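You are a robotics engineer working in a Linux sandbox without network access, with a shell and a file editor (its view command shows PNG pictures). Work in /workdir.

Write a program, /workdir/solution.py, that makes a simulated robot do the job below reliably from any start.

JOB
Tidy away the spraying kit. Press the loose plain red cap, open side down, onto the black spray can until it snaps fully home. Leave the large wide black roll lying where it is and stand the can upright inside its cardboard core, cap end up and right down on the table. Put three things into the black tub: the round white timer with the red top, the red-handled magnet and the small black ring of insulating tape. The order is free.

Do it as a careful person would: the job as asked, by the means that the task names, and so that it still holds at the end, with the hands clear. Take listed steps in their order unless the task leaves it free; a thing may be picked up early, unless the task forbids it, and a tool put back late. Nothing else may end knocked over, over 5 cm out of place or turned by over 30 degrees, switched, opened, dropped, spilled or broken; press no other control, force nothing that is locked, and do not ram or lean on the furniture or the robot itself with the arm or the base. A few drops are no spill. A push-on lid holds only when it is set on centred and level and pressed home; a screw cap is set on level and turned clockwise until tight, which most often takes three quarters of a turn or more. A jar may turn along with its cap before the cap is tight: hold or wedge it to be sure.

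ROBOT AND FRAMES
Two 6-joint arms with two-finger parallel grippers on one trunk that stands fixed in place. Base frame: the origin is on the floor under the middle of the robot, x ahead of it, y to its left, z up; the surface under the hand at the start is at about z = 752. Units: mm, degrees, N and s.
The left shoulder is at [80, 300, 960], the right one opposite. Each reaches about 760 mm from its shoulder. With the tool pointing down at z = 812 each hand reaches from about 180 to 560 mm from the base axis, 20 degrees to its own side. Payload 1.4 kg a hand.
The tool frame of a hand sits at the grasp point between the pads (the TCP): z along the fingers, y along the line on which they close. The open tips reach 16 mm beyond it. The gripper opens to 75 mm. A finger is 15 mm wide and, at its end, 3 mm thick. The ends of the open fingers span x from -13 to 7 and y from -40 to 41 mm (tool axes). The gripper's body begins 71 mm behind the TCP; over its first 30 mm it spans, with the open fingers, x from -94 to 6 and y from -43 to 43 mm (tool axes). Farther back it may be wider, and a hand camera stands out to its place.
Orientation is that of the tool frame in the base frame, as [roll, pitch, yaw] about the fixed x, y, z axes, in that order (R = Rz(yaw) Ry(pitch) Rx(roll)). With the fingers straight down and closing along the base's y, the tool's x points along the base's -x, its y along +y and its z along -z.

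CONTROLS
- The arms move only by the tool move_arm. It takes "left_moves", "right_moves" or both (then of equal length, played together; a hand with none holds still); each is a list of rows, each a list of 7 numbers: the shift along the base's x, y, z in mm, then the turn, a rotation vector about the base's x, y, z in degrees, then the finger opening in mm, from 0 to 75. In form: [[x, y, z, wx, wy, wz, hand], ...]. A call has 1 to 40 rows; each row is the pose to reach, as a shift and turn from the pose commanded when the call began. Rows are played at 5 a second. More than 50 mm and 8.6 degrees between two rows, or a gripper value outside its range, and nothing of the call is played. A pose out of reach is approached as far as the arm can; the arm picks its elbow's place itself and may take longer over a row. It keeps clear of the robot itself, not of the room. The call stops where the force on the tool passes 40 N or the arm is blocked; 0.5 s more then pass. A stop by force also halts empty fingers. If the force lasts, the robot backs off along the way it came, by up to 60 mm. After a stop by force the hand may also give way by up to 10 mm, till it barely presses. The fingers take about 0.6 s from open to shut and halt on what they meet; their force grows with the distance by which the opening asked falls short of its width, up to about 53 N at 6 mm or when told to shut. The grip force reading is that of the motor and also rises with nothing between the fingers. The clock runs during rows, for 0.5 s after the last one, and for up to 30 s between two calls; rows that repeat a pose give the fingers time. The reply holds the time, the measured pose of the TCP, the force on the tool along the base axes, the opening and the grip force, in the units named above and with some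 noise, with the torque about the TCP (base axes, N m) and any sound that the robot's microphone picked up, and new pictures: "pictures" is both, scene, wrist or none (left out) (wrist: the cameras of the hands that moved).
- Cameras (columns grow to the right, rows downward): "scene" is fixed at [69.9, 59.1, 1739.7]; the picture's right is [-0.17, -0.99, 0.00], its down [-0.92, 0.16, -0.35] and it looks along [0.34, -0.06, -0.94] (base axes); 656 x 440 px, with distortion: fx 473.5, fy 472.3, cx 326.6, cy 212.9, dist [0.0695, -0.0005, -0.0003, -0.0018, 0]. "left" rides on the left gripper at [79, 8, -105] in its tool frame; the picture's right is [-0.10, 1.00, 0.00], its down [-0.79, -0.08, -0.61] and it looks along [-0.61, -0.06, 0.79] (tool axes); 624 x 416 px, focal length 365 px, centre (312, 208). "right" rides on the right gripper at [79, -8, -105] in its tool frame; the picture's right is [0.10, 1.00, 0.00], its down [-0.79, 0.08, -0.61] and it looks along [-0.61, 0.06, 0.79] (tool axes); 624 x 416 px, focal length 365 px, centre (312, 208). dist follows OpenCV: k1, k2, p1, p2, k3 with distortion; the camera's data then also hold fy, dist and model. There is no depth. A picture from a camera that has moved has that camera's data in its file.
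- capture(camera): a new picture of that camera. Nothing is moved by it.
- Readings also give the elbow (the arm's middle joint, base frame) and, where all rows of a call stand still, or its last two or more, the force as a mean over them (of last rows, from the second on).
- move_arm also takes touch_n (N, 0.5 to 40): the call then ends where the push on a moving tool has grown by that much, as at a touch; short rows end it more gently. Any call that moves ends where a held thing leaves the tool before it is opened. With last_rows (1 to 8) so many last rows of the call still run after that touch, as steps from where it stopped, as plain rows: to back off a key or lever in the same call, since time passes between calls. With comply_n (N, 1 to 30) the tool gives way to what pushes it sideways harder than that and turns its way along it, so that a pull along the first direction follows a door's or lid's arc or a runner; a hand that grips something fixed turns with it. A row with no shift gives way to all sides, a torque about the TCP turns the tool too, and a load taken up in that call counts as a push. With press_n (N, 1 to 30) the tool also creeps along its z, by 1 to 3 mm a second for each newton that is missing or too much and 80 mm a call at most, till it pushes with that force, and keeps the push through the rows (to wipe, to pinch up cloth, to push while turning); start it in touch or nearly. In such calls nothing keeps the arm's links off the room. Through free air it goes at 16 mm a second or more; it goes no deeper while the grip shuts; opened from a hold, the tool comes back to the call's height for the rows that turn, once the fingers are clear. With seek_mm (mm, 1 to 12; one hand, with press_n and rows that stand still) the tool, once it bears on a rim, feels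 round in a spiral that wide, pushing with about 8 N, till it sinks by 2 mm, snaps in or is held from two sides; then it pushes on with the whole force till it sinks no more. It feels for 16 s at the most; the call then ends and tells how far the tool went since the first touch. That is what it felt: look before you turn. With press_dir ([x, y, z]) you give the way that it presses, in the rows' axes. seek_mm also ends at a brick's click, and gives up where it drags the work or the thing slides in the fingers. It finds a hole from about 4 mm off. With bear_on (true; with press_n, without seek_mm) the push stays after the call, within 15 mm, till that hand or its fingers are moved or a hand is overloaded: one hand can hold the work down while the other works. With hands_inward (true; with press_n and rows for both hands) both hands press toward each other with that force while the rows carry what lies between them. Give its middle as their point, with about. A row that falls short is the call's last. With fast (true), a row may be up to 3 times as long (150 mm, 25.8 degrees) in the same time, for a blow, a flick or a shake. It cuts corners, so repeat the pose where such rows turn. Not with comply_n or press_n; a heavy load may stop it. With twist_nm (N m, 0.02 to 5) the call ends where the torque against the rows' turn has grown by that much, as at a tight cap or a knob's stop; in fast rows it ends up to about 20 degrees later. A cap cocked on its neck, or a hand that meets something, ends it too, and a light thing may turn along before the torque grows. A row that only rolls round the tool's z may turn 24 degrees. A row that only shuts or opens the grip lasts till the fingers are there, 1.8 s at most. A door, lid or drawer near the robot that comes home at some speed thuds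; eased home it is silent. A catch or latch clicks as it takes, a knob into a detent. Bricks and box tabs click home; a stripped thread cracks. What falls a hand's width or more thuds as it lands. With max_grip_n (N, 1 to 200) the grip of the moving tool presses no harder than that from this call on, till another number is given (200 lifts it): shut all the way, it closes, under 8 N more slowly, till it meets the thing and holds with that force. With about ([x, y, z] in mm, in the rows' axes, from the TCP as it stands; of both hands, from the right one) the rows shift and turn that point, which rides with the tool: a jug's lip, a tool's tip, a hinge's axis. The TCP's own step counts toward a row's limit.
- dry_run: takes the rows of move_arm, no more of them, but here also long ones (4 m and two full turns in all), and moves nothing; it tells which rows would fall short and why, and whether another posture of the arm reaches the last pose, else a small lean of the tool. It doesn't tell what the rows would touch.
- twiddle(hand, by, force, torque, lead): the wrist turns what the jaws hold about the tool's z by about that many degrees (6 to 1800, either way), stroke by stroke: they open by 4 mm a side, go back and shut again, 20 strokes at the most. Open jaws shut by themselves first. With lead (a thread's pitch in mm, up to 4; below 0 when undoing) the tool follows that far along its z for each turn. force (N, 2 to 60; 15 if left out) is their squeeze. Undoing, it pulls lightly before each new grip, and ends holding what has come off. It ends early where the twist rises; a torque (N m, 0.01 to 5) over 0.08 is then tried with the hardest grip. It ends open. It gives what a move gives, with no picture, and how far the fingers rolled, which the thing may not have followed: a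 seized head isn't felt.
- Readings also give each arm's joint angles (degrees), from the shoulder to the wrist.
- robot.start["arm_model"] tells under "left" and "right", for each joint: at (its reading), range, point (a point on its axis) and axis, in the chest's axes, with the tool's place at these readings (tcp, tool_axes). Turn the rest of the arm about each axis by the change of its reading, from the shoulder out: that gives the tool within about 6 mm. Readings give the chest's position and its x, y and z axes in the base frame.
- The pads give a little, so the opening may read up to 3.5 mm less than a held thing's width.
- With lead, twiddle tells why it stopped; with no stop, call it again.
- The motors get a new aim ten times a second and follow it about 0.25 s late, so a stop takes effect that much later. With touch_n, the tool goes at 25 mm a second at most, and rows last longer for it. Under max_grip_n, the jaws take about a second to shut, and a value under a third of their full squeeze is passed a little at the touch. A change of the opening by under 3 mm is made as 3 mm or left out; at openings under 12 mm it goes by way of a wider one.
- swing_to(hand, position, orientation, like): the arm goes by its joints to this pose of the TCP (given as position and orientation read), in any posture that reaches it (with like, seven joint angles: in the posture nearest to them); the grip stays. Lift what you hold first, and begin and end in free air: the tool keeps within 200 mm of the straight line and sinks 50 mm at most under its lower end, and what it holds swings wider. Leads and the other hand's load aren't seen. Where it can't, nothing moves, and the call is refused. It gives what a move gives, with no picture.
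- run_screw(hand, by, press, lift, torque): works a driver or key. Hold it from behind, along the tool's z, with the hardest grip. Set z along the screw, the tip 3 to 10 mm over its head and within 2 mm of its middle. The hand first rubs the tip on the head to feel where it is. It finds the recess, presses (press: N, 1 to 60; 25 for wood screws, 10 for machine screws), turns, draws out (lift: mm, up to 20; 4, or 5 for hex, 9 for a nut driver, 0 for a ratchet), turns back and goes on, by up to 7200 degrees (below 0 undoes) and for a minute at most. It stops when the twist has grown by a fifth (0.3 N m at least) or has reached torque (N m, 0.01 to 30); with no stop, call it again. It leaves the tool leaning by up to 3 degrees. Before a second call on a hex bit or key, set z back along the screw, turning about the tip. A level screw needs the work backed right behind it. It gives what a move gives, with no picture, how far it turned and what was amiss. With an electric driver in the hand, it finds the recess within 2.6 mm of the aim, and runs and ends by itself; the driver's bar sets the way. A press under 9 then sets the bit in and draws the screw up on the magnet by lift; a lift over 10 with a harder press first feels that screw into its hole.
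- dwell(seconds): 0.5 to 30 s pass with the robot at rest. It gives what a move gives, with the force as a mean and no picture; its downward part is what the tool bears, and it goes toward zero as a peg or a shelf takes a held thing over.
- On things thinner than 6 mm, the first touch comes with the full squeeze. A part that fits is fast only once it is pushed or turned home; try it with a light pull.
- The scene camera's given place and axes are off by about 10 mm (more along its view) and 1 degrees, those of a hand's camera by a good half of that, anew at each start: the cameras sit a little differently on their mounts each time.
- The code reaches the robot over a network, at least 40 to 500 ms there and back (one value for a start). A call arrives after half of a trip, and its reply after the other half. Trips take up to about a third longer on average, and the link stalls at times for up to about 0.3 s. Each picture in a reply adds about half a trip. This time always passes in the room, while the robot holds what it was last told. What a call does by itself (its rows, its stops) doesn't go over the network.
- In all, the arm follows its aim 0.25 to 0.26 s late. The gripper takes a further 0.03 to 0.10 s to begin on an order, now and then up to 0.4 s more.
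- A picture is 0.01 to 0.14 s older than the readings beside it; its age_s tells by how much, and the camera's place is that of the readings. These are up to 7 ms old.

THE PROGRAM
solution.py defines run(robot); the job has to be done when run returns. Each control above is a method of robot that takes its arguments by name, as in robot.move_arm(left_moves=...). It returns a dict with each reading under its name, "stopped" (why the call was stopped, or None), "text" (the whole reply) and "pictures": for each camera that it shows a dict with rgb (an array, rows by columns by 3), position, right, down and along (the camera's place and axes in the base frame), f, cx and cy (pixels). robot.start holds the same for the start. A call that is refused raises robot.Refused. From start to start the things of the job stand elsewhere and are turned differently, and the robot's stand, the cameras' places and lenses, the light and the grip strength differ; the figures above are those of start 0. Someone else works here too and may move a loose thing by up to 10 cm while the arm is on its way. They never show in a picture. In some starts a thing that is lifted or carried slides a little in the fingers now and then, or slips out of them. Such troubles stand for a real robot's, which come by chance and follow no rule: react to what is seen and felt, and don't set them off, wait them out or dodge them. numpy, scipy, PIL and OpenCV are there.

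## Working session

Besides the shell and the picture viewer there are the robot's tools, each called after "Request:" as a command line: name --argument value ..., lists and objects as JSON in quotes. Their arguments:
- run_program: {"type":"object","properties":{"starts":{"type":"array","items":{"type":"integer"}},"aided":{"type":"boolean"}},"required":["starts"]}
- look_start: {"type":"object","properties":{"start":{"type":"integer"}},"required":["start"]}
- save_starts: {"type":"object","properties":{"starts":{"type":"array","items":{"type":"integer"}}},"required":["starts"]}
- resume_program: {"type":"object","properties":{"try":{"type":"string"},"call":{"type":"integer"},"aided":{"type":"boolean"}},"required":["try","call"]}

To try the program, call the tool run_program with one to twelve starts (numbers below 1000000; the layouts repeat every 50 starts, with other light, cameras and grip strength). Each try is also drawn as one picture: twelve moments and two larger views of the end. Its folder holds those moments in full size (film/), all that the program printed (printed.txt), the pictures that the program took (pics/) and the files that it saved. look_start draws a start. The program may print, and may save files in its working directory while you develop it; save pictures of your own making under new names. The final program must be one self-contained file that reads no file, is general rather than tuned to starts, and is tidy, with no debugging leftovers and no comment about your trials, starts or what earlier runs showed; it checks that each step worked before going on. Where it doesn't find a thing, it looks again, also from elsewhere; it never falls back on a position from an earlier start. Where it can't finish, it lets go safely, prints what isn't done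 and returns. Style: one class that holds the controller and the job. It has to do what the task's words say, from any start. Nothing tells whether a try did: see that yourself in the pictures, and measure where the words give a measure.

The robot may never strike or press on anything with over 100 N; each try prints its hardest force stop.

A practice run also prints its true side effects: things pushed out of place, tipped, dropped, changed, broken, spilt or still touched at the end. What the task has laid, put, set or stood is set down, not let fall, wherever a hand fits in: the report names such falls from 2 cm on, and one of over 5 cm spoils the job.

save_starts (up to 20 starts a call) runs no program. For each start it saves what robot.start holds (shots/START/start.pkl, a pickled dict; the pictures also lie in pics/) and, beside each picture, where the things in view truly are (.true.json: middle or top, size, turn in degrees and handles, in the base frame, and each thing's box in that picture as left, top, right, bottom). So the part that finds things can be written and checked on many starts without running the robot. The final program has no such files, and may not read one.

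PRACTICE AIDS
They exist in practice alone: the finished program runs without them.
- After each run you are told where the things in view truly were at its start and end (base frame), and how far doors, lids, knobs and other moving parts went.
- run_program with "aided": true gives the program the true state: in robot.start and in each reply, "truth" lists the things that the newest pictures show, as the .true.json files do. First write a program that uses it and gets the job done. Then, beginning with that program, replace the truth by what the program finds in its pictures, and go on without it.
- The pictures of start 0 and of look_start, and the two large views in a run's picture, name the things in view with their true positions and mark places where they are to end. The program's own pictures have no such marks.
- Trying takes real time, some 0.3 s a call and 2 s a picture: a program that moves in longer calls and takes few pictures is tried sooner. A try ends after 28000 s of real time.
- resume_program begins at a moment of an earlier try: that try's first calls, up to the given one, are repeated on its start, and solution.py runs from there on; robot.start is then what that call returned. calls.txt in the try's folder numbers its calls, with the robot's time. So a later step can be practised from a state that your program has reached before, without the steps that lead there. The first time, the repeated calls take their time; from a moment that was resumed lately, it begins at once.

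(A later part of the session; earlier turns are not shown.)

```bash
cd /workdir && cat src/p1.py
```

```text
"""Tidy away the spraying kit.

The things are found by fitting their outlines to the pictures. The same fits tell how far the
cameras and hands are from where the robot reads them. Each move is planned against a model of the
hands and the things, and is checked in a new picture afterwards.

Units are mm, degrees and N. A pose is a 4 x 4 matrix, and a thing's origin is the middle of its foot.
"""

import itertools
import math
from collections import Counter
from types import SimpleNamespace as Record

import cv2
import numpy as np

TABLE = 750.0
SIDE = {"left": 1, "right": -1}


# ---------------------------------------------------------------------------------------- poses

def pose(position=(0, 0, 0), turn=(0, 0, 0)):
    """The pose with this position and rotation vector."""
    result = np.eye(4)
    result[:3, :3] = cv2.Rodrigues(np.radians(np.asarray(turn, float)))[0]
    result[:3, 3] = position
    return result


def nudge(six):
    return pose(six[:3], six[3:])


def parts(frame):
    """Position and rotation vector of a pose: the reverse of nudge."""
    return np.concatenate([frame[:3, 3], np.degrees(cv2.Rodrigues(frame[:3, :3])[0][:, 0])])


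def inverse(frame):
    result = np.eye(4)
    result[:3, :3] = frame[:3, :3].T
    result[:3, 3] = -frame[:3, 3] @ frame[:3, :3]
    return result


def carry(frame, points):
    return points @ frame[:3, :3].T + frame[:3, 3]


def shifted(frame, shift):
    result = frame.copy()
    result[:3, 3] += shift
    return result


def raised(frame, height):
    return shifted(frame, (0, 0, height))


def yawed(position, yaw):
    return pose(position, (0, 0, yaw))


def yaw_of(frame):
    """The heading of a pose, read from its y axis."""
    return math.degrees(math.atan2(-frame[0, 1], frame[1, 1]))


def leaning(position, heading, tilt):
    """A tool pose whose fingers close level and lean from straight down toward the heading."""
    return yawed(position, heading) @ pose(turn=(0, 180 - tilt, 0))


def apart(one, other):
    return float(np.linalg.norm(one[:3, 3] - other[:3, 3]))


def adjoint(frame):
    """Turns a nudge in the axes of frame into the same nudge in its parent's axes."""
    rotation = frame[:3, :3]
    lever = np.cross(frame[:3, 3], rotation.T).T * math.pi / 180
    return np.block([[rotation, lever], [np.zeros((3, 3)), rotation]])


def tidy_pose(position, axes):
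    """The pose nearest to three rounded axes."""
    left, _, right = np.linalg.svd(np.array(axes, float).T)
    result = pose(position)
    result[:3, :3] = left @ right
    return result


# ----------------------------------------------------------------------------------------- arms

LINKS = np.array([(60, 0, 960), (20, 0, 0), (0, 0, 264), (-60, 0, 245), (0, 0, 74), (0, 0, 0)], float)
REST = np.array([0, 0, 0, 0, 90, 0])
TOOL = np.array([43.9, 0, 166.4])
JOINT_LOW = np.array([-148, -88, 14, -88, 2, -118])
JOINT_HIGH = np.array([173, 118, 175, 88, 178, 118])
JOINT_STIFFNESS = np.array([80, 80, 80, 10, 10, 10]) * 1000  # N mm per radian

# What lies between an arm's readings and the truth: joint offsets, sag of joints 2 to 5 for each
# 100 mm of overhang, a nudge of the arm's foot and a shift of the tool.
ARM_MEAN = np.array([0, 0, 0, 0, 0, 0, 0.05, 0, 0.3, 0.3, 0, 0, 0, 0, -0.8, 0, 0, 0, 0])
ARM_SPREAD = np.array([0.8, 0.6, 0.6, 3, 3, 3, 0.15, 0.15, 0.3, 0.3, 10, 10, 10, 0.3, 0.4, 0.1, 1.5, 1.5, 1.5])


def joint_axes(hand):
    side = SIDE[hand]
    return np.array([(0, 0, -side), (0, 1, 0), (0, 1, 0), (0, 1, 0), (-side, 0, 0), (0, 0, -side)], float)


def arm_foot(hand):
    return np.array([60, 300.0 * SIDE[hand], 960])


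def bearing(hand, point):
    """The heading from an arm's foot to a point."""
    x, y = point[:2] - arm_foot(hand)[:2]
    return math.degrees(math.atan2(y, x))


def joint_frames(hand, joints):
    """The frames of the six joints and, last, that of the tool."""
    frames = [pose((0, 300 * SIDE[hand], 0))]
    for link, axis, angle in zip(LINKS, joint_axes(hand), joints - REST):
        frames.append(frames[-1] @ pose(link, axis * angle))
    return frames[1:] + [frames[-1] @ pose(TOOL)]


def solve_joints(hand, tool):
    """The joint angles for a tool pose, elbow up. Out of reach, the elbow gets a value below its range."""
    side = SIDE[hand]
    x, y, z = tool[:3, 3] - tool[:3, :3] @ TOOL - arm_foot(hand)
    swing = math.atan2(y, x)
    cos, sin = math.cos(swing), math.sin(swing)
    ahead, across, up = np.array([(cos, sin, 0), (-sin, cos, 0), (0, 0, 1)]) @ tool[:3, :3]
    pitch = math.atan2(ahead[2], up[2]) % math.tau
    sway, roll = math.asin(max(-1, min(1, -across[2]))), math.atan2(across[0], across[1])
    out, height = math.hypot(x, y) - 20 - 74 * math.sin(pitch), z - 74 * math.cos(pitch)
    upper, fore = 264, math.hypot(60, 245)
    cosine = (out ** 2 + height ** 2 - upper ** 2 - fore ** 2) / (2 * upper * fore)
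    bend = math.acos(max(-1, cosine)) if cosine <= 1 else 1 - cosine
    shoulder = math.atan2(out, height) - math.atan2(fore * math.sin(bend), upper + fore * math.cos(bend))
    elbow = bend + math.atan2(60, 245)
    return np.degrees([-side * swing, shoulder, elbow, pitch - shoulder - elbow,
                       math.pi / 2 - side * sway, -side * roll])


def joint_room(joints):
    """How far the joints are from the ends of their ranges. For the elbow, the reach that is left counts."""
    rooms = np.minimum(joints - JOINT_LOW, JOINT_HIGH - joints)
    bend = joints[2] - JOINT_LOW[2]
    rooms[2] = min(rooms[2], bend * abs(bend) / 39)
    return float(rooms.min())


def overhangs(joints):
    """How far the arm's weight hangs out from joints 2 to 5, in units of 100 mm."""
    _, shoulder, elbow, wrist, sway, _ = np.radians(joints)
    pitch = shoulder + elbow + wrist
    hand_out = (74 + 70 * math.sin(sway)) * math.sin(pitch)
    fore_out = hand_out + 245 * math.sin(shoulder + elbow) - 60 * math.cos(shoulder + elbow)
    return np.array([fore_out + 264 * math.sin(shoulder), fore_out, hand_out, -70 * math.cos(sway) * math.cos(pitch)]) / 100


def joint_errors(joints, errors):
    """Offset and sag of each joint in this posture."""
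    return errors[:6] + np.concatenate([[0], errors[6:10] * overhangs(joints), [0]])


def joint_stick(joints):
    """How far friction holds each joint back from its aim."""
    return np.array([0.22, *np.maximum(0.15 * overhangs(joints)[:2], 0.3), 0.27, 0.25, 0.25])


def joint_give(hand, joints):
    """How far each joint's aim has to be ahead for the tool to bear one newton."""
    *frames, tool = joint_frames(hand, joints)
    levers = [np.cross(frame[:3, :3] @ axis, (tool - frame)[:3, 3])[2] for frame, axis in zip(frames, joint_axes(hand))]
    return np.degrees(levers / JOINT_STIFFNESS)


def foot_error(hand, errors):
    return pose(arm_foot(hand)) @ nudge(errors[10:16]) @ pose(-arm_foot(hand))


def true_tool(hand, joints, errors):
    """Where the tool is when the joints read these angles."""
    tool = joint_frames(hand, joints + joint_errors(joints, errors))[-1]
    return foot_error(hand, errors) @ tool @ pose(errors[16:])


def read_joints(hand, tool, errors):
    """What the joints read when the tool is at this pose."""
    joints = solve_joints(hand, inverse(foot_error(hand, errors)) @ tool @ pose(-errors[16:]))
    return joints - joint_errors(joints - errors[:6], errors)


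# --------------------------------------------------------------------------------------- shapes

# An edge is known by what lies on its inner side. A faint one helps a fit, but need not show.
RED, DARK, LIGHT, WHITE, ANY, FAINT, NONE = range(7)


def make_shape(profile, core=(0, 0), gap=3.0):
    """A profile of (radius, height, outline up to the next point, ring edge) swept round a rectangle."""
    table = np.array(profile, float)
    corners = table[:, :2]
    radius, height = corners.max(0)
    solid = np.zeros((680, 240), np.uint8)
    closed = corners if corners[-1, 1] == 0 else np.vstack([corners, (0, 0)])
    cv2.fillPoly(solid, [np.round((closed + (0, 60)) * 2).astype(np.int32)], 1)
    shadow = np.maximum.accumulate(solid[::-1])[::-1]

    def distances(mask):
        outside, inside = (cv2.distanceTransform(m, cv2.DIST_L2, cv2.DIST_MASK_PRECISE) for m in (1 - mask, mask))
        return (outside - inside) / 2

    count = 4 * max(4, round(math.pi * radius / 2 / gap))
    angles = (np.arange(count) + 0.5) * math.tau / count
    normals = np.column_stack([np.cos(angles), np.sin(angles)])
    centres = np.sign(normals) * core
    for axis, sign in itertools.product((0, 1), (-1, 1)):
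        normal, along = np.eye(2)[axis] * sign, np.eye(2)[1 - axis]
        steps = np.linspace(-1, 1, int(2 * core[1 - axis] / gap))[:, None]
        centres = np.vstack([centres, (normal + steps * along) * core])
        normals = np.vstack([normals, normal + 0 * steps])
    shape = Record(corners=corners, outlines=table[:, 2].astype(int), rings=table[:, 3].astype(int),
                   core=np.array(core, float), gap=gap, radius=radius, height=height, arc=count,
                   centres=centres, normals=normals, solid=distances(solid), shadow=distances(shadow),
                   reach=radius + math.hypot(*core))
    levels = np.linspace(0, height, int(height / 16) + 2)
    widths = [(solid[int(2 * level) + 120 - (level > 0)].nonzero()[0].max()) / 2 for level in levels]
    shape.skin = np.vstack([ring_points(shape, width, level)[::3] for width, level in zip(widths, levels)])
    return shape


def ring_points(shape, radius, height):
    return np.column_stack([shape.centres + shape.normals * radius, np.full(len(shape.normals), height)])


def distance(shape, field, points):
    """Signed distance from points, in the shape's axes, to its solid or to its shadow from above."""
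    x = np.maximum(np.abs(points[..., 0]) - shape.core[0], 0)
    y = np.maximum(np.abs(points[..., 1]) - shape.core[1], 0)
    column = np.minimum(2 * np.sqrt(x * x + y * y), field.shape[1] - 1)
    row = np.clip(2 * points[..., 2] + 120, 0, field.shape[0] - 1)
    return field[row.astype(int), column.astype(int)]


def hides(shape, points, eye):
    """Which points the shape hides from the eye."""
    rays = eye - points
    lengths = np.linalg.norm(rays, axis=1, keepdims=True)
    rays = rays / lengths
    span = math.hypot(shape.height / 2, shape.reach)
    nearest = (((0, 0, shape.height / 2) - points) * rays).sum(1, keepdims=True)
    first, last = np.maximum(nearest - span, 0.8), np.minimum(nearest + span, lengths)
    steps = first + np.maximum(last - first, 0) * np.linspace(0, 1, 70) ** 1.5
    return (distance(shape, shape.solid, points[:, None] + rays[:, None] * steps[..., None]) < -1.1).any(1)


def make_edges(groups):
    """Joins groups of (points, tangents, inward directions, kind)."""
    groups = [(p, np.broadcast_to(t, p.shape), np.broadcast_to(i, p.shape), np.full(len(p), k))
              for p, t, i, k in groups if k != NONE]
    return Record(**dict(zip(("points", "tangents", "inward", "kinds"), map(np.concatenate, zip(*groups)))))


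def some_edges(edges, chosen):
    return Record(**{key: values[chosen] for key, values in vars(edges).items()})


def shape_edges(shape, eye):
    """The outline and the ring edges that a shape shows to an eye."""
    spans = np.diff(shape.corners, axis=0)
    lengths = np.linalg.norm(spans, axis=1)
    slopes = spans / lengths[:, None]
    eye_out = ((eye[:2] - shape.centres) * shape.normals).sum(1)
    facing = [rise * (eye_out - r) - run * (eye[2] - z) for (r, z), (run, rise) in zip(shape.corners, slopes)]
    nowhere = np.zeros(len(eye_out), bool)
    fronts = [nowhere] + [f > 0 for f in facing] + [nowhere]
    normals = np.column_stack([shape.normals, 0 * eye_out])
    tangents, up = np.cross((0, 0, 1), normals), np.array([0, 0, 1])
    groups = []
    for i, (r, z) in enumerate(shape.corners):
        if r == 0:
            continue
        thinned = np.arange(len(normals)) % (1 if shape.core.any() else max(1, int(0.7 * shape.radius / r))) == 0
        before, after, onward = fronts[i], fronts[i + 1], slopes[i % len(slopes)]
        for chosen, kind, (run, rise) in ((before & ~after, shape.outlines[i - 1], -slopes[i - 1]),
                                          (after & ~before, shape.outlines[i], onward),
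                                          (before & after, shape.rings[i], onward)):
            chosen = chosen & thinned
            groups.append((ring_points(shape, r, z)[chosen], tangents[chosen], normals[chosen] * run + up * rise, kind))
    for i, (run, rise) in enumerate(slopes):
        count = int(lengths[i] / shape.gap + 0.5)
        here, beside = facing[i][:shape.arc], np.roll(facing[i][:shape.arc], -1)
        for j in np.nonzero((here * beside < 0) & (rise > 0.05))[0]:
            share = here[j] / (here[j] - beside[j])
            normal = normals[j] * (1 - share) + normals[(j + 1) % shape.arc] * share
            normal /= np.linalg.norm(normal)
            r, z = (shape.corners[i] + spans[i] * (np.arange(count)[:, None] + 0.5) / max(count, 1)).T
            points = np.append(shape.centres[j], 0) + np.outer(r, normal) + np.outer(z, up)
            groups.append((points, normal * run + up * rise, up * run - normal * rise, shape.outlines[i]))
    edges = make_edges(groups)
    shown = ~hides(shape, edges.points, eye)
    if shape.core.any():
        shown &= ~hides(shape, edges.points, 4 * edges.points - 3 * eye)
    return some_edges(edges, shown)


CAP_SEAT = 147.0
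TUB_FLOOR = 3.0
CAP_PROFILE = [(32.1, 0, RED, RED), (31.7, 46.8, RED, NONE), (30.6, 49.5, RED, NONE), (28.2, 51, RED, NONE),
               (0, 51, RED, NONE)]
SHAPES = {
    "cap": make_shape(CAP_PROFILE),
    "can": make_shape([(31.8, 0, ANY, NONE), (32.2, 10, NONE, NONE), (32.2, 128, ANY, NONE), (32.2, 140.5, ANY, NONE), (31.3, 145.5, ANY, ANY),
                       (24.9, 158.1, ANY, NONE), (15.7, 164.4, NONE, NONE), (15.5, 167, NONE, NONE),
                       (7.4, 167, WHITE, WHITE), (7, 179, WHITE, NONE), (0, 179, WHITE, NONE)]),
    "capped can": make_shape([(31.8, 0, FAINT, NONE)] + [(r, CAP_SEAT + z, *kinds) for r, z, *kinds in CAP_PROFILE]),
    "roll": make_shape([(57.05, 0, DARK, NONE), (57.05, 48, DARK, NONE), (41.2, 48, NONE, LIGHT),
                        (38.1, 48, NONE, NONE), (38.1, 0, NONE, NONE)]),
    "tape": make_shape([(30.65, 0, DARK, NONE), (30.65, 19, DARK, NONE), (20.6, 19, NONE, LIGHT),
                        (18.5, 19, NONE, NONE), (18.5, 0, NONE, NONE)]),
    "timer": make_shape([(31, 0, NONE, NONE), (31, 34, NONE, NONE), (30.5, 50.1, RED, RED), (27.8, 56.9, RED, NONE),
                         (19.9, 60.9, RED, NONE), (0, 62, RED, NONE)]),
    "magnet": make_shape([(20.6, 0, FAINT, NONE), (20.9, 9.5, FAINT, NONE), (6.7, 12.5, RED, RED), (6.5, 22.4, RED, NONE),
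                          (11.4, 37, RED, NONE), (12.4, 62, RED, NONE), (8, 71, RED, NONE), (0, 71, RED, NONE)], gap=2),
    "tub": make_shape([(8.8, 0, DARK, NONE), (20.7, 79.3, DARK, NONE), (22.1, 80.1, DARK, NONE), (21.7, 85, DARK, NONE),
                       (17.5, 85, NONE, NONE), (6, TUB_FLOOR, NONE, NONE), (0, TUB_FLOOR, NONE, NONE)],
                      core=(67, 39.5), gap=5),
}


# ---------------------------------------------------------------------------------------- hands

def box(xs, ys, zs):
    return list(itertools.product(xs, ys, zs))


def hand_pieces(hand, opening):
    """Convex pieces of the fingers and the gripper's body, in the tool's axes."""
    pieces = []
    for side in (-1, 1):
        finger = [[(6, 37.5, 16), (6, 40.5, 16), (-7, 37.5, 17), (6, 44.5, -9), (6, 37.5, -9), (-29, 38.3, -9)],
                  [(6, 44.5, -9), (6, 61, -49), (-29, 38.3, -9), (6, 38, -9)] + box((6, -82), (41, 61), (-68,))]
        if side < 0:
            finger += [box((6, -60), (0, 61), (-62.4, -70)), box((6, -60), (0, 32), (-62.4, -78))]
        pieces += [(np.array(piece) + (0, (opening - 75) / 2, 0)) * (1, side, 1) for piece in finger]
    pieces.append(np.array(box((-1, -90), (-43, 43), (-69, -90))))
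    return [piece * (1, -SIDE[hand], 1) for piece in pieces]


def finger_edges(hand):
    """The edges that the open fingers show to their own camera."""
    lines = [((-1, 1), (6, 40.95, 12), (6, 44.3, -7), (0, -1, 0)),
             ((-1, 1), (6, 46.75, -15), (6, 58.85, -44), (0, -1, 0)),
             ((-1, 1), (-8.4, 37.2, 13), (-45.9, 39.4, -28), (0, 1, 0)),
             ((-1, 1), (6, 38.2, 16), (6, 38.7, 16), (0, 0, -1)),
             ((-1,), (6, 60.8, -55), (6, 60.8, -65), (0, -1, 0)),
             ((1,), (2.5, 60.8, -61.8), (-24, 60.8, -61.8), (0, -1, 0)),
             ((-1,), (6, 25, -62.45), (6, 8, -62.45), (0, 0, -1)),
             ((1,), (-1.45, 2, -69), (-1.45, 16, -69), (0, 0, -1))]
    groups = []
    for sides, first, last, inward in lines:
        for side in sides:
            mirror = np.array([1, -side * SIDE[hand], 1])
            points = np.linspace(first, last, max(2, int(math.dist(first, last) / 2.5))) * mirror
            groups.append((points, (points[-1] - points[0]) / math.dist(first, last), inward * mirror, DARK))
    return make_edges(groups)


def camera_mount(hand):
    """The hand camera's pose in the tool's axes, as drawn."""
    side = SIDE[hand]
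    axes = [(-0.098 * side, 0.995, 0), (-0.787, -0.077 * side, -0.612), (-0.609, -0.06 * side, 0.791)]
    return tidy_pose((79, 8 * side, -105), axes)


def hand_balls(hand, opening, mount):
    """Balls (x, y, z, radius) that cover the hand, its camera and its wrist, in the tool's axes."""
    balls = []
    for z in (15, 11, 6, 0, -7, -15, -24, -34, -44, -54, -62):
        far = np.interp(z, (-54, -43, -28, 13, 16), (-91, -62, -46, -8.4, -5))
        outer = np.interp(z, (-49, -9, 16), (61, 44.5, 40.5))
        for x in np.linspace(6, far, 2 + int((6 - far) / 9)):
            thick = outer if z < -50 else np.interp(x, (far, 6), (max(40.5, outer - 10), outer))
            for y in [thick] + [37.5] * (z > -20 or x in (6, far)):
                balls += [(x, side * (y + (opening - 75) / 2), z, 0) for side in (-1, 1)]
    balls += [(*point, 9) for point in box(np.linspace(-3, -85, 7), np.linspace(-34, 34, 6), (-72,))]
    balls += [(-44, 0, z, 30) for z in range(-100, -200, -15)] + [(-44, 0, -240, 50), (-105, 0, -170, 45)]
    eye = carry(mount, np.array([0, 0, -12.0]))
    balls += [(*point, 6) for point in np.linspace((-15, 0, eye[2] - 5), eye - (0, 0, 5), 14)] + [(*eye, 18)]
    return np.array(balls)


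# ------------------------------------------------------------------------------------- pictures

def make_picture(shot, shrink=1):
    """A camera's reply, made ready for fitting."""
    rgb = cv2.resize(np.asarray(shot["rgb"], np.float32), None, fx=1 / shrink, fy=1 / shrink, interpolation=cv2.INTER_AREA)
    white = np.percentile(rgb.mean(2), 90)
    rgb = rgb / white
    grey, redness = rgb.mean(2), rgb[..., 0] - rgb[..., 1:].max(2)
    red = (redness > 0.07) & (redness > 0.22 * rgb[..., 0])
    dark = (grey < 0.5) & (np.ptp(rgb, axis=2) < 0.06 + 0.25 * grey)
    return Record(placed=tidy_pose(shot["position"], [shot["right"], shot["down"], shot["along"]]),
                  focal=np.array([shot["f"], shot.get("fy", shot["f"])]) / shrink, bend=shot.get("dist"),
                  centre=np.array([shot["cx"], shot["cy"]]) / shrink - 0.5, rgb=rgb, free=np.ones(grey.shape, bool),
                  layers=[(redness, red), (-grey, dark), (grey, None), (grey, grey > 0.65)] + [(grey, None)] * 2, slopes={})


def project(picture, points):
    """Pixels of points that are given in the camera's axes."""
    depth = np.maximum(points[..., 2], 1)
    x, y = np.clip(points[..., 0] / depth, -5, 5), np.clip(points[..., 1] / depth, -5, 5)
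    if picture.bend is not None:
        k1, k2, p1, p2, k3 = picture.bend
        r2 = np.minimum(x * x + y * y, 2)
        scale = 1 + r2 * (k1 + r2 * (k2 + r2 * k3))
        x, y = (x * scale + 2 * p1 * x * y + p2 * (r2 + 2 * x * x), y * scale + p1 * (r2 + 2 * y * y) + 2 * p2 * x * y)
    return np.stack([x, y], -1) * picture.focal + picture.centre


def look_up(image, pixels):
    """An image's values at pixels; zero outside."""
    grid = pixels.reshape(-1, pixels.shape[-2], 2).astype(np.float32)
    return cv2.remap(image, grid, None, cv2.INTER_LINEAR).reshape(pixels.shape[:-1] + image.shape[2:])


def in_view(picture, pixels):
    return look_up(picture.free.astype(np.float32), pixels) > 0.99


def cover(picture, points, grow):
    """The mask of the convex hull of points that are given in the camera's axes."""
    mask = np.zeros(picture.free.shape, np.uint8)
    hull = cv2.convexHull(np.round(project(picture, points)).astype(np.int32))
    cv2.fillConvexPoly(mask, hull, 1)
    cv2.polylines(mask, [hull], True, 1, max(1, int(2 * grow)))
    return mask > 0


def edge_pixels(picture, edges, placed):
    """Pixels and outward normals of the edges of a thing that is placed so before the camera."""
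    pixels, along, inner = (project(picture, carry(placed, edges.points + 0.1 * step))
                            for step in (0, edges.tangents, edges.inward))
    normals = (along - pixels)[:, ::-1] * (-1, 1)
    normals /= np.maximum(np.linalg.norm(normals, axis=1, keepdims=True), 1e-9)
    return pixels, normals * np.where(((inner - pixels) * normals).sum(1) > 0, -1, 1)[:, None]


def contrast(picture, pixels, normals, kinds, blur):
    """The slope of each edge's own colour across it and along it, at pixels of shape (..., edges, 2)."""
    height = picture.free.shape[0]
    if blur not in picture.slopes:
        stack = []
        for layer, coloured in picture.layers:
            smooth = cv2.GaussianBlur(layer, (0, 0), blur)
            weight = picture.free.astype(np.float32)
            if coloured is not None:
                weight *= cv2.dilate(coloured.astype(np.uint8), np.ones((5 + 2 * int(blur),) * 2))
            weight[[0, -1]] = 0
            stack.append(np.dstack([cv2.Sobel(smooth, -1, *order, scale=-1 / 8) * weight for order in ((1, 0), (0, 1))]))
        picture.slopes[blur] = np.vstack(stack)
    rows = np.clip(pixels[..., 1], 0, height - 1) + kinds * height
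    slope = look_up(picture.slopes[blur], np.stack([pixels[..., 0], rows], -1))
    across = slope[..., 0] * normals[:, 0] + slope[..., 1] * normals[:, 1]
    along = np.abs(slope[..., 0] * normals[:, 1] - slope[..., 1] * normals[:, 0])
    return np.where(kinds >= ANY, np.abs(across), across), along


def evidence(picture, pixels, normals, kinds, blur, lenience=2.0):
    """From 0 to 1: how well the picture bears out these edges. With little lenience, every kind has to show."""
    across, along = contrast(picture, pixels, normals, kinds, blur)
    strength = np.maximum(across - 1.5 * along, 0) * math.hypot(blur, 1) * np.where(kinds == ANY, 0.6, 1)
    members = (kinds[:, None] == np.unique(kinds)).astype(np.float32)
    counts = members.sum(0)
    means = strength / (strength + 0.02) @ members / counts
    weights = np.minimum(counts, 12) * np.where(np.unique(kinds) == FAINT, 0.15, 1)
    return np.exp(np.log(means + lenience) @ weights / weights.sum()) - lenience


def edge_offsets(picture, pixels, normals, kinds, reach):
    """How far out the nearest fitting step in colour lies from each pixel, and a weight for it."""
    steps = np.arange(-reach - 1, reach + 2)
    across, along = contrast(picture, pixels + normals * steps[:, None, None], normals, kinds, 0.7)
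    middle = across[1:-1]
    peaks = (middle >= across[:-2]) & (middle >= across[2:]) & (middle > along[1:-1])
    best = (np.sqrt(np.abs(middle)) * peaks * np.exp(-0.6 * (steps[1:-1, None] / reach) ** 2)).argmax(0)
    each = np.arange(len(pixels))
    before, peak, after = (across[best + i, each] for i in range(3))
    fine = np.clip(0.5 * (before - after) / np.minimum(before - 2 * peak + after, -1e-9), -0.5, 0.5)
    return steps[best + 1] + fine, np.clip((peak - 0.008) / 0.03, 0, 1) * peaks[best, each]


def pixel_motion(picture, points, placed):
    """How the pixels of points move with a nudge of the thing."""
    pixels = project(picture, carry(placed, points))
    return np.stack([(project(picture, carry(placed @ nudge(step), points)) - pixels) * 100
                     for step in np.eye(6) / 100], -1)


def rough_search(picture, edges, placed, covariance):
    """The nudge that brings the edges onto the picture's, sought along the two least certain ways."""
    pixels, normals = edge_pixels(picture, edges, placed)
    motion, root = pixel_motion(picture, edges.points, placed), np.linalg.cholesky(covariance)
    _, sizes, ways = np.linalg.svd((motion.mean(0) @ root))
    step = 1.5 if sizes[0] < 8 else 3
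    ranges = [np.arange(-count, count + 1) * step / size for size in sizes for count in [int(3.3 * size / step)]]
    grid = np.stack(np.meshgrid(*ranges), -1).reshape(-1, 2)
    nudges = grid @ ways[:2] @ root.T
    moved = pixels + (nudges @ motion.reshape(-1, 6).T).reshape(len(nudges), -1, 2)
    scores = evidence(picture, moved, normals, edges.kinds, 1.2 if step < 2 else 2.4)
    return nudges[(scores - 0.008 * (grid ** 2).sum(1)).argmax()]


def fit_outline(picture, edges_at, expected, covariance):
    """Fits a thing's pose before the camera, from the expected one. None where too little of it is in view."""
    edges = edges_at(expected)
    if len(edges.points) < 12:
        return None
    change, prior = rough_search(picture, edges, expected, covariance), np.linalg.inv(covariance)
    for reach in (7, 5, 3, 2, 2):
        placed = expected @ nudge(change)
        edges = edges_at(placed) if reach > 2 else edges
        if len(edges.points) < 12:
            return None
        pixels, normals = edge_pixels(picture, edges, placed)
        offsets, weights = edge_offsets(picture, pixels, normals, edges.kinds, reach)
        motion = (pixel_motion(picture, edges.points, placed) * normals[..., None]).sum(1)
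        step = np.zeros(6)
        for _ in range(3):
            robust = weights / (1 + ((motion @ step - offsets) / (0.3 * reach)) ** 2) / (0.35 * reach) ** 2
            step = np.linalg.solve(motion.T @ (motion * robust[:, None]) + prior,
                                   motion.T @ (robust * offsets) - prior @ change)
        change = change + step
    # What all edges of one picture have in common is no better known for there being many of them.
    scale = picture.focal[0] / np.linalg.norm(placed[:3, 3])
    common = np.column_stack([motion * (0.4, 0.4, 0.4, 0.7, 0.7, 0.4), 0.8 * normals,
                              np.full(len(offsets), math.hypot(0.3, 0.3 * scale))])
    trust = robust * min(1, 40 / len(offsets)) / (1 + (0.4 * scale) ** 2)
    system = np.column_stack([common, motion, motion @ step - offsets]) * np.sqrt(trust)[:, None]
    reduced = np.linalg.qr(np.vstack([system, np.eye(9, 16)]), mode="r")[9:15, 9:]
    placed = expected @ nudge(change)
    outline = *edge_pixels(picture, edges, placed), edges.kinds
    return Record(placed=placed, rows=reduced[:, :6], misfit=reduced[:, 6], edges=len(offsets),
                  swell=float(robust @ (offsets - motion @ step) / (robust.sum() + 1e-6)),
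                  score=float(evidence(picture, *outline, 1.2)), strict=float(evidence(picture, *outline, 1.2, 0.1)))


def sweep(picture, camera, shape, rests, places):
    """For each place on the table, how well the picture shows the shape there, and in which rest pose."""
    to_camera = inverse(camera)
    scores = np.zeros((len(rests), len(places)))
    tile = 0.15 * np.linalg.norm(places.mean(0) - camera[:3, 3])
    _, tiles = np.unique(np.floor(places[:, :2] / tile), axis=0, return_inverse=True)
    for number in range(tiles.max() + 1):
        chosen = np.nonzero(tiles.ravel() == number)[0]
        middle = places[chosen].mean(0)
        for i, rest in enumerate(rests):
            placed = to_camera @ shifted(rest, middle)
            edges = shape_edges(shape, inverse(placed)[:3, 3])
            strides = 1 + np.bincount(edges.kinds)[edges.kinds] // 36
            edges = some_edges(edges, np.arange(len(strides)) % strides == 0)
            points = carry(placed, edges.points) + ((places[chosen] - middle) @ camera[:3, :3])[:, None]
            normals = edge_pixels(picture, edges, placed)[1]
            scores[i, chosen] = evidence(picture, project(picture, points), normals, edges.kinds, 1.2, 0.1)
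    return scores.max(0), scores.argmax(0)
```

```bash
cd /workdir && cat src/p2.py
```

```text
# --------------------------------------------------------------------------------------- grasps

LOOSE = ("magnet", "tape", "timer")
NAMES = ("tub", "roll", "cap", "timer", "tape", "can", "magnet")
HOSTS = {"cap": "can", "magnet": "tub", "tape": "tub", "timer": "tub", "tub": "tub", "can": "roll"}
SQUEEZE = {"cap": 8, "can": 30, "timer": 20, "magnet": 25, "tape": 15, "tub": 25}
WEIGHT = {"cap": 0.2, "can": 3.5, "timer": 1.1, "magnet": 1.4, "tape": 0.3, "tub": 0}
SURE = {"tub": 0.5, "roll": 0.45, "cap": 0.55, "timer": 0.55, "tape": 0.55, "can": 0.42, "magnet": 0.45}
AMPLE = 15
TUB_HOME = 42
CLUTTER_TOP = TABLE + 55
MAP_CORNER, MAP_CELL, MAP_CELLS = np.array([-100.0, -900.0]), 5.0, (220, 360)


def grasps(name):
    """Ways to hold an upright thing: the tool's pose in its axes, the width held, the openings to take and leave it."""
    found = []
    for tilt in range(0, 70, 5):
        cos, sin = math.cos(math.radians(tilt)), math.sin(math.radians(tilt))
        ahead, low = min(3, 4 + 6 * cos - 16 * sin), 5 + 16 * cos + 6 * sin
        below_top = min(52, (54 - (32 + ahead) * sin) / cos)
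        ways = {"cap": [((ahead, 0, 33), 64, 75, 75, 0.25 * abs(tilt - 15))],
                "can": [((ahead, 0, CAP_SEAT + 51 - below_top), 65, 75, 75, 0)],
                "timer": [((ahead, 0, 38), 62, 75, 71, 0), ((ahead, 0, 48), 62, 75, 71, 1)],
                "magnet": [((ahead, 0, 52), 24, 48, 36, 0), ((ahead, 0, 62), 24, 48, 36, 2)],
                "tape": [((max(-5, tilt / 6 - 11.5), side, low), 14, 38, 24, 0) for side in (-23.5, 23.5)]
                + [((ahead - 3, 0, low), 61, 75, 70, 0)]}[name]
        found += [Record(tool=leaning(place, 0, tilt), width=width, take=take, leave=leave, cost=cost + 0.06 * abs(tilt - 20),
                         lift=SHAPES["capped can" if name == "can" else name].height - place[2] + 38)
                  for place, width, take, leave, cost in ways]
    return sorted(found, key=lambda grasp: grasp.cost)


def pinches():
    """Ways to hold the tub by its rim, with the fingers along the wall and sloping as it does."""
    tub, found = SHAPES["tub"], []
    for place, normal in zip(ring_points(tub, 19.6, tub.height - 5), tub.normals):
        corner = np.abs(normal).min() > 0.01
        for side, tilt in itertools.product((-1, 1), range(20, 75, 5)):
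            tip_depth = 16 * math.cos(math.radians(tilt)) + 6 * math.sin(math.radians(tilt))
            wall = yawed(place, math.degrees(math.atan2(normal[1], normal[0])) - 90 * side) @ pose(turn=(-8 * side, 0, 0))
            found.append(Record(tool=wall @ leaning((-4, 0, tip_depth - 10), 0, tilt), width=7, take=28, leave=28, lift=40,
                                cost=0.06 * tilt + 2 * corner))
    return found


def blend(first, last, share):
    """The pose that lies this share of the way from first to last."""
    result = first @ pose(turn=share * parts(inverse(first) @ last)[3:])
    result[:3, 3] = first[:3, 3] + share * (last[:3, 3] - first[:3, 3])
    return result


def step_count(first, last, shift, turn):
    return math.ceil(max(apart(first, last) / shift, np.linalg.norm(parts(inverse(first) @ last)[3:]) / turn, 1))


class Job:
    """The controller, what it knows of the table, and the steps of the job."""

    def __init__(self, robot):
        self.robot = robot
        self.readings = dict(robot.start)
        self.openings = {hand: 75.0 for hand in SIDE}
        self.leads = {hand: np.zeros(6) for hand in SIDE}
        self.borne = {hand: 0.0 for hand in SIDE}
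        self.mounts = {hand: camera_mount(hand) for hand in SIDE}
        self.finger_shots = {hand: [robot.start["pictures"][hand]] for hand in SIDE}
        self.mean, self.spread, self.values = np.zeros((3, 0))
        self.covariance = np.zeros((0, 0))
        self.errors = {hand: self.add_unknowns(ARM_MEAN, ARM_SPREAD) for hand in SIDE}
        self.errors["scene"] = self.add_unknowns(np.zeros(6), (8, 8, 15, 1, 1, 1))
        self.sightings, self.calibrated = [], set()
        self.things, self.stowed, self.newest = {}, {}, {}
        self.load = self.active = self.working_on = self.tub_home = self.open_table = self.spare_spots = None
        self.relays, self.mishaps = Counter(), Counter()
        self.capped = self.snapped = False

    # ------------------------------------------------------------------------------ estimating

    def add_unknowns(self, mean, spread):
        """Adds numbers to those that are estimated, and tells where they are kept."""
        first = len(self.mean)
        self.mean, self.values = np.append(self.mean, mean), np.append(self.values, mean)
        self.spread = np.append(self.spread, spread)
        known, self.covariance = self.covariance, np.diag(self.spread ** 2)
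        self.covariance[:first, :first] = known
        return slice(first, len(self.mean))

    def note(self, name, placed, loose=5.0, sunk=0.5, shape=None):
        """Takes a thing to be at a new place, give or take loose mm along the table and sunk mm in height."""
        up = np.abs(placed[2, :3])
        spread = np.concatenate([loose + (sunk - loose) * up, 0.4 * sunk + loose * up * (name == "tub")])
        shape = shape or (self.things[name].shape if name in self.things else SHAPES[name])
        self.things[name] = Record(shape=shape, base=placed, at=self.add_unknowns(np.zeros(6), spread), sunk=sunk)

    def place_of(self, name):
        if self.load and self.load.name == name:
            return self.tool(self.load.hand) @ self.load.grip
        thing = self.things[name]
        return thing.base @ nudge(self.values[thing.at])

    def camera(self, view, errors=None):
        errors = self.values[self.errors[view.source]] if errors is None else errors
        if view.source == "scene":
            return view.given @ nudge(errors)
        return true_tool(view.source, view.joints, errors) @ self.mounts[view.source]

    def expect(self, view, thing):
        """A thing's pose before a camera, the unknowns that it depends on, and how it moves with them."""
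        placed = inverse(self.camera(view)) @ thing.base @ nudge(self.values[thing.at])
        unknowns = np.r_[self.errors[view.source], thing.at]
        return placed, unknowns, np.hstack([-adjoint(inverse(placed)) @ view.motion, np.eye(6)])

    def estimate(self):
        """Brings all unknowns into line with all sightings; one that disagrees counts for less."""
        for _ in range(2):
            information = np.diag(self.spread ** -2.0)
            pull = (self.mean - self.values) / self.spread ** 2
            for view, thing, fit in self.sightings:
                placed, unknowns, motion = self.expect(view, thing)
                misfit = fit.rows @ parts(inverse(fit.placed) @ placed) + fit.misfit
                rows = fit.rows @ motion
                fit.weight = 1 / (1 + misfit @ misfit / 16) if hasattr(fit, "weight") else 1
                information[np.ix_(unknowns, unknowns)] += fit.weight * rows.T @ rows
                pull[unknowns] -= fit.weight * rows.T @ misfit
            self.covariance = np.linalg.inv(information)
            self.values = self.values + self.covariance @ pull

    # --------------------------------------------------------------------------------- looking

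    def fit_mount(self, hand):
        """Finds how a hand's camera sits from the open fingers, dark in all of its pictures."""
        shots = self.finger_shots[hand]
        picture = make_picture({**shots[0], "rgb": np.max([shot["rgb"] for shot in shots], axis=0)})
        edges = finger_edges(hand)

        def edges_at(placed):
            return some_edges(edges, in_view(picture, project(picture, carry(placed, edges.points))))

        covariance = np.diag([5, 5, 5, 0.5, 0.5, 0.5]) ** 2
        fits = [fit_outline(picture, edges_at, inverse(camera_mount(hand) @ pose((0, 0, depth))), covariance)
                for depth in range(-12, 13, 4)]
        self.mounts[hand] = inverse(max(filter(None, fits), key=lambda fit: fit.score).placed)

    def mask_hand(self, picture, hand):
        to_camera = inverse(self.mounts[hand])
        for piece in hand_pieces(hand, self.readings[f"{hand}_opening"]):
            picture.free &= ~cover(picture, carry(to_camera, piece), 5)

    def mask_arms(self, picture, camera):
        cube = np.array(box((-42, 42), (-42, 42), (-42, 42)))
        for hand in SIDE:
            joints = self.joints(hand)
            frames = [inverse(camera) @ frame for frame in joint_frames(hand, joints)]
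            for one, other in zip(frames[:4], frames[1:5]):
                picture.free &= ~cover(picture, np.vstack([carry(one, cube), carry(other, cube)]), 3)
            tool = inverse(camera) @ self.tool(hand)
            if self.load and self.load.hand == hand:
                picture.free &= ~cover(picture, carry(tool @ self.load.grip, self.things[self.load.name].shape.skin), 4)
            for piece in (np.vstack(hand_pieces(hand, self.openings[hand]) + [box((-140, 0), (-35, 35), (-135, -205))]),
                          np.array(box((-20, 100), (-18, 18), (-105, -140)))):
                picture.free &= ~cover(picture, carry(tool, piece), 4)

    def take_view(self, source, shrink=1):
        """A new picture, without the robot's own parts, and the view that it was taken from."""
        shot = self.robot.capture(camera=source)["pictures"][source]
        picture = make_picture(shot, shrink)
        view = Record(source=source, given=picture.placed, joints=None if source == "scene" else self.joints(source))
        if source == "scene":
            self.mask_arms(picture, self.camera(view))
        else:
            if len(self.finger_shots[source]) < 4 and self.readings[f"{source}_opening"] > 74.6:
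                self.finger_shots[source].append(shot)
                self.fit_mount(source)
            self.mask_hand(picture, source)
        errors, back = self.values[self.errors[source]], inverse(self.camera(view))
        view.motion = np.column_stack([parts(back @ self.camera(view, errors + step)) * 50
                                       for step in np.eye(len(errors)) / 50])
        return picture, view

    def edge_finder(self, picture, camera, name, shape, places=None, oval=0):
        """A function that gives the edges of a thing that are in view, for any pose before the camera."""
        places = places or {other: self.place_of(other) for other in self.things}
        others = [(self.things[other].shape, inverse(place) @ camera) for other, place in places.items()
                  if other != name]

        def edges_at(placed):
            edges = shape_edges(shape, inverse(placed)[:3, 3])
            edges.points *= 1 + oval * (1 - edges.points[:, 2:] / shape.height) * (1, -1, 0)
            points = carry(placed, edges.points)
            shown = (points[:, 2] > 30) & in_view(picture, project(picture, points))
            for other, to_other in others:
                if shown.any():
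                    shown[shown] = ~hides(other, carry(to_other, points[shown]), to_other[:3, 3])
            edges_at.share = shown.mean()
            return some_edges(edges, shown)

        return edges_at

    def track(self, picture, view, name):
        """Looks for a thing where it should be: True if it is there, False if not, None if out of view."""
        thing = self.things[name]
        expected, unknowns, motion = self.expect(view, thing)
        covariance = motion @ self.covariance[np.ix_(unknowns, unknowns)] @ motion.T
        slack = np.diag(np.concatenate([3 - 2 * np.abs(thing.base[2, :3]), (0.5, 0.5, 2 if name == "tub" else 0.5)]))
        edges_at = self.edge_finder(picture, self.camera(view), name, thing.shape)
        edges_at(expected)
        share = edges_at.share
        vague = np.trace(covariance[:3, :3]) > 15 ** 2
        fit = share > (0.5 if vague else 0.2) and fit_outline(picture, edges_at, expected, covariance + slack ** 2)
        self.trace("track", view.source, name, share, fit, picture, edges_at, expected)
        if not fit or fit.score < 0.35 or vague and fit.strict < 0.4:
            return False if share > 0.5 else None
        misfit = fit.rows @ parts(inverse(fit.placed) @ expected) + fit.misfit
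        if misfit @ np.linalg.solve(fit.rows @ covariance @ fit.rows.T + np.eye(6), misfit) > 30:
            if share < 0.4:
                return None
            self.note(name, self.place_of(name), loose=8, sunk=thing.sunk)
        self.sightings.append((view, self.things[name], fit))
        self.estimate()
        return True

    def look(self, source):
        """Takes a picture and tells, for each thing, whether it shows where it should."""
        picture, view = self.take_view(source)
        held = self.load and self.load.name
        order = [name for name in ("roll", "cap", "timer", "tape", "tub", "magnet", "can") if name in self.things]
        seen = {held: self.check_load(picture)} if held and source == self.load.hand else {}
        for _ in range(2):
            seen.update({name: self.track(picture, view, name) for name in order if name != held and not seen.get(name)})
            if source in self.calibrated:
                break
        self.newest[source] = picture, view
        return seen

    def check_load(self, picture):
        """Measures how the held thing sits in the fingers. The cap's open end goes oval in a grip."""
        load, shape = self.load, self.things[self.load.name].shape
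        mount, to_grip = self.mounts[load.hand], adjoint(inverse(load.grip))
        oval = max(0, 65 - self.readings[f"{load.hand}_opening"]) / 86 if load.name == "cap" else 0
        edges_at = self.edge_finder(picture, self.tool(load.hand) @ mount, load.name, shape, oval=oval)
        covariances = [to_grip @ np.diag(spread) ** 2 @ to_grip.T for spread in ((2, 1, 2, 0.7, 1, 1), (6, 1, 6, 1, 8, 3))]
        if load.name == "can":  # It hangs plumb, and can only slide down.
            covariances = [np.diag((0.7, 0.7, slide, 0.15, 0.15, 0.5)) ** 2 for slide in (1.5, 7)]
        best = None
        for covariance in covariances:
            fit = fit_outline(picture, edges_at, inverse(mount) @ load.grip, covariance)
            best = fit if fit and (not best or fit.score > best.score + 0.04) else best
        self.trace("load", load.hand, load.name, edges_at.share, best, picture, edges_at, inverse(mount) @ load.grip)
        if not best or best.score < 0.35:
            return False
        load.grip = mount @ best.placed
        return True

    def search(self, picture, view, name, shape, rests):
        """The best places on the table for a thing of this shape in the scene picture, best first."""
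        camera, step = self.camera(view), 9 if name == "tub" else 5
        places = np.array(box(np.arange(40, 900, step), np.arange(-850, 850, step), [TABLE]))
        places = places[np.min([np.linalg.norm(places - arm_foot(hand), axis=1) for hand in SIDE], axis=0) < 900]
        pixels = project(picture, carry(inverse(camera), places + (0, 0, shape.height / 2)))
        places = places[((pixels > 0) & (pixels < picture.free.shape[::-1])).all(1)]
        for other in set(self.things) - {name} - ({"tub", "roll"} if name not in ("tub", "roll") else set()):
            places = places[np.linalg.norm(places - self.place_of(other)[:3, 3], axis=1) > 40]
        scores, choices = sweep(picture, camera, shape, rests, places)
        edges_at, found = self.edge_finder(picture, camera, name, shape), []
        for _ in range(4):
            best = scores.argmax()
            rough = scores[best]
            scores[np.linalg.norm(places - places[best], axis=1) < 35] = 0
            placed = shifted(rests[choices[best]], places[best])
            up = np.abs(placed[2, :3])
            fit = fit_outline(picture, edges_at, inverse(camera) @ placed, np.diag([*(5 + 3 * up), *(1 + 5 * up)]) ** 2)
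            if fit:
                found.append(Record(placed=placed, fit=fit, score=(rough + fit.strict * math.sqrt(edges_at.share)) / 2))
        self.trace("search", name, [(f.placed[:2, 3], round(f.score, 2)) for f in found])
        return sorted(found, key=lambda candidate: -candidate.score)

    def accept(self, view, name, shape, candidate):
        turn = parts(inverse(candidate.placed) @ self.camera(view) @ candidate.fit.placed)[3:]
        self.note(name, candidate.placed @ pose(turn=turn * np.abs(candidate.placed[2, :3])), loose=30, shape=shape)
        self.sightings.append((view, self.things[name], candidate.fit))
        self.estimate()

    def trace(self, *args):
        pass

    # ---------------------------------------------------------------------------------- moving

    def joints(self, hand):
        roll, pitch, yaw = self.readings[f"{hand}_orientation"]
        return solve_joints(hand, yawed(self.readings[f"{hand}_position"], yaw)
                            @ pose(turn=(0, pitch, 0)) @ pose(turn=(roll, 0, 0)))

    def tool(self, hand):
        return true_tool(hand, self.joints(hand), self.values[self.errors[hand]])

    def posture(self, hand, tool):
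        return read_joints(hand, tool, self.values[self.errors[hand]])

    def send(self, hand, rows, **options):
        self.active = hand
        rows = [[float(number) for number in (*row, self.openings[hand])] for row in rows]
        reply = self.robot.move_arm(**{f"{hand}_moves": rows}, **options)
        self.readings.update(reply)
        self.snapped |= self.working_on == "cap" and "snap" in reply["text"].partition("heard:")[2]
        return reply

    def glide(self, hand, goal, pace=30, bear=None):
        """Moves the tool straight to a pose, and meanwhile takes up the force to bear; below zero it presses down.

        The joints are soft and stick, so each aim is led by what the force and the friction hold it back.
        """
        def aim(joints, lead, force):
            return joint_frames(hand, joints + joint_stick(joints) * lead + joint_give(hand, joints) * force)[-1]

        start, before = self.tool(hand), self.borne[hand]
        bear = before if bear is None else bear
        count = max(step_count(start, goal, pace / 1.5, pace / 9), math.ceil(abs(bear - before) / 2)) + 1
        shares = np.arange(1, count + 1) / count
        steps = [(self.posture(hand, blend(start, goal, share)), before + share * (bear - before))
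                 for share in shares ** 2 * (3 - 2 * shares)]
        for first in range(0, count, 40):
            joints, lead, force = self.joints(hand), self.leads[hand], self.borne[hand]
            origin, rows = aim(joints, lead, force), []
            for posture, force in steps[first:first + 40]:
                posture = np.clip(posture, JOINT_LOW + 1, JOINT_HIGH - 1)
                joints, lead = posture, np.clip(lead + (posture - joints) / 0.15, -1, 1)
                frame = aim(joints, lead, force)
                rows.append([*(frame - origin)[:3, 3], *parts(frame @ inverse(origin))[3:]])
            reply = self.send(hand, rows)
            self.leads[hand], self.borne[hand] = (0 * lead, max(force, 0)) if reply["stopped"] else (lead, force)
            self.trace("glide", hand, goal, reply)
            self.check_grip(reply["stopped"])
            if reply["stopped"]:
                raise RuntimeError(f"the {hand} hand was {reply['stopped']}")

    def miss(self, hand, goal, rise=0.5):
        """How far the tool, or the foot of what it holds, is from a goal. Height counts by the share rise."""
        tool, point = self.tool(hand), self.load.grip[:3, 3] if self.load and self.load.name != "tub" else np.zeros(3)
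        shift, turn = carry(goal, point) - carry(tool, point), parts(inverse(tool) @ goal)[3:]
        return np.linalg.norm([*shift * (1, 1, rise), *turn * (0.7, 0.7, 0.3)])

    def settle(self, hand, goal, within):
        """Corrects what is left over from a move."""
        for _ in range(6):
            miss = self.miss(hand, goal)
            if miss < within:
                break
            self.glide(hand, blend(self.tool(hand), goal, 0.75 if miss < 5 else 1), pace=15)

    def lower(self, hand, goal, within=2.5):
        """Goes down to a pose in steps, short ones while off the line, and tells how far above it the tool ends."""
        patience, held_back = 8, 0
        for _ in range(25):
            above, off = self.tool(hand)[2, 3] - goal[2, 3], self.miss(hand, goal, rise=0) > within
            patience -= off
            step = raised(goal, max(0, above - (3 if off and patience > 0 else 16 if above < 70 else 30)))
            self.glide(hand, step, pace=25)
            short = self.tool(hand)[2, 3] - step[2, 3]
            held_back = max(0, held_back + short - 1.5)
            if held_back > 6 or self.miss(hand, goal, rise=0) > 11 or step[2, 3] == goal[2, 3] and short < 3.5:
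                break
        return self.tool(hand)[2, 3] - goal[2, 3]

    def lift(self, hand, height):
        """Goes straight up, the first part in short steps."""
        start = self.tool(hand)
        for step in [step for step in (8, 22) if step < height - 5] + [height]:
            self.glide(hand, raised(start, step), pace=25)

    def set_fingers(self, hand, opening, force=200):
        if opening != self.openings[hand] or not opening:
            self.openings[hand] = opening
            self.send(hand, np.zeros((2 if opening else 4, 6)), max_grip_n=force)

    def check_grip(self, stopped):
        load = self.load
        if load and ("left the tool" in (stopped or "")
                     or self.readings[f"{load.hand}_opening"] < load.width - max(2, 0.25 * load.width)):
            self.load, self.borne[load.hand] = None, 0
            del self.things[load.name]
            raise RuntimeError(f"the {load.name} has slipped from the fingers")

    # -------------------------------------------------------------------------------- planning

    def solids(self, without=()):
        """Shapes and inverse poses of the things that are to be kept clear of."""
        held = self.load and self.load.name
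        solids = [(thing.shape, inverse(self.place_of(name))) for name, thing in self.things.items()
                  if name != held and name not in without]
        if "tub" in self.things and held != "tub" and "tub" not in without:
            solids += [(thing.shape, inverse(self.place_of("tub") @ thing.base)) for thing in self.stowed.values()]
        return solids

    def clutter_gap(self, points):
        cells = np.clip(((points[:, :2] - MAP_CORNER) / MAP_CELL).round().astype(int), 0, np.array(MAP_CELLS) - 1)
        return np.hypot(self.open_table[cells[:, 0], cells[:, 1]], np.maximum(points[:, 2] - CLUTTER_TOP, 0))

    def room(self, tool, balls, solids, wary=False):
        """The least gap between balls that ride on the tool and the table, the things and the robot's trunk."""
        points, radii = carry(tool, balls[:, :3]), balls[:, 3]
        gaps = points[:, 2] - TABLE - radii
        gaps = gaps if wary else np.where(radii > 0, gaps, 3 * gaps)
        trunk = np.maximum(np.column_stack([points[:, 0] - 115, np.abs(points[:, 1]) - 420, points[:, 2] - 985]), 0)
        least = min(gaps.min(), (np.linalg.norm(trunk, axis=1) - radii).min() + 10 * wary)
        if self.open_table is not None:
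            least = min(least, max((self.clutter_gap(points) - radii).min(), 0 if wary else 5))
        for shape, to_shape in solids:
            if np.linalg.norm(carry(to_shape, tool[:3, 3])[:2]) < shape.reach + 260:
                least = min(least, (distance(shape, shape.shadow, carry(to_shape, points)) - radii).min())
        return least

    def balls(self, hand):
        """The balls of a hand as it is now, with what it holds."""
        balls = hand_balls(hand, self.readings[f"{hand}_opening"], self.mounts[hand])
        if self.load and self.load.hand == hand:
            skin = carry(self.load.grip, self.things[self.load.name].shape.skin)
            balls = np.vstack([balls, np.column_stack([skin, np.zeros(len(skin))])])
        return balls

    def route(self, hand, goal):
        """Poses that lead to a goal: straight up, across as low as there is room for, and straight down."""
        start, balls, solids = self.tool(hand), self.balls(hand), self.solids()
        lifts = (0, 15, 30, 50, 75, 100, 130, 165, 200, 240)
        middle = blend(start, goal, 0.5)
        turn = yawed((0, 0, 0), bearing(hand, middle[:3, 3]))
        bends = [shifted(middle, carry(turn, np.array(offset)))
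                 for offset in box((-140, -70, 0, 70, 140), (-100, 0, 100), (0, 50, 100, 160, 220))]
        poses = [raised(end, lift) for end in (start, goal) for lift in lifts] + bends
        ups, downs = range(len(lifts)), range(len(lifts), 2 * len(lifts))
        ways = list(itertools.product(ups, downs)) + list(itertools.product(ups, range(2 * len(lifts), len(poses)), downs))
        spots = [frame[:3, 3].tolist() for frame in poses]
        ways.sort(key=lambda way: lifts[way[0]] + lifts[way[-1] - len(lifts)] + 30 * len(way)
                  + sum(math.dist(spots[a], spots[b]) for a, b in zip(way, way[1:])))
        known = {}

        def pose_room(frame):
            return self.room(frame, balls, solids, wary=True) if joint_room(self.posture(hand, frame)) > 0 else -1

        def leg_room(a, b):
            if (a, b) not in known:
                count = step_count(poses[a], poses[b], 15, 5) if a != b else 0
                shares = sorted(np.linspace(0, 1, count + 1), key=lambda share: abs(share - 0.5))
                least = math.inf
                for share in shares:
                    least = min(least, pose_room(blend(poses[a], poses[b], share)))
                    if least < 6:
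                        break
                known[a, b] = least
            return known[a, b]

        for margin in (22, 12, 6) if hand in self.calibrated else (45, 25):
            for way in ways:
                if (all(leg_room(a, a) >= margin for a in way)
                        and all(leg_room(a, b) >= margin for a, b in zip(way, way[1:]))):
                    return [poses[a] for a in way if a not in (0, len(lifts))] + [goal]
        return None

    def travel(self, hand, goal):
        poses = self.route(hand, goal)
        if not poses:
            raise RuntimeError(f"the {hand} hand finds no free way")
        for frame in poses:
            self.glide(hand, frame, pace=36)

    def park(self, hand, swing=0):
        """Draws an arm back and up, out of the scene camera's way."""
        foot = yawed(arm_foot(hand), -SIDE[hand] * swing)
        goal = foot @ leaning((195, 0, 100), 0, 22)
        if apart(self.tool(hand), goal) > 40:
            self.travel(hand, goal)
```

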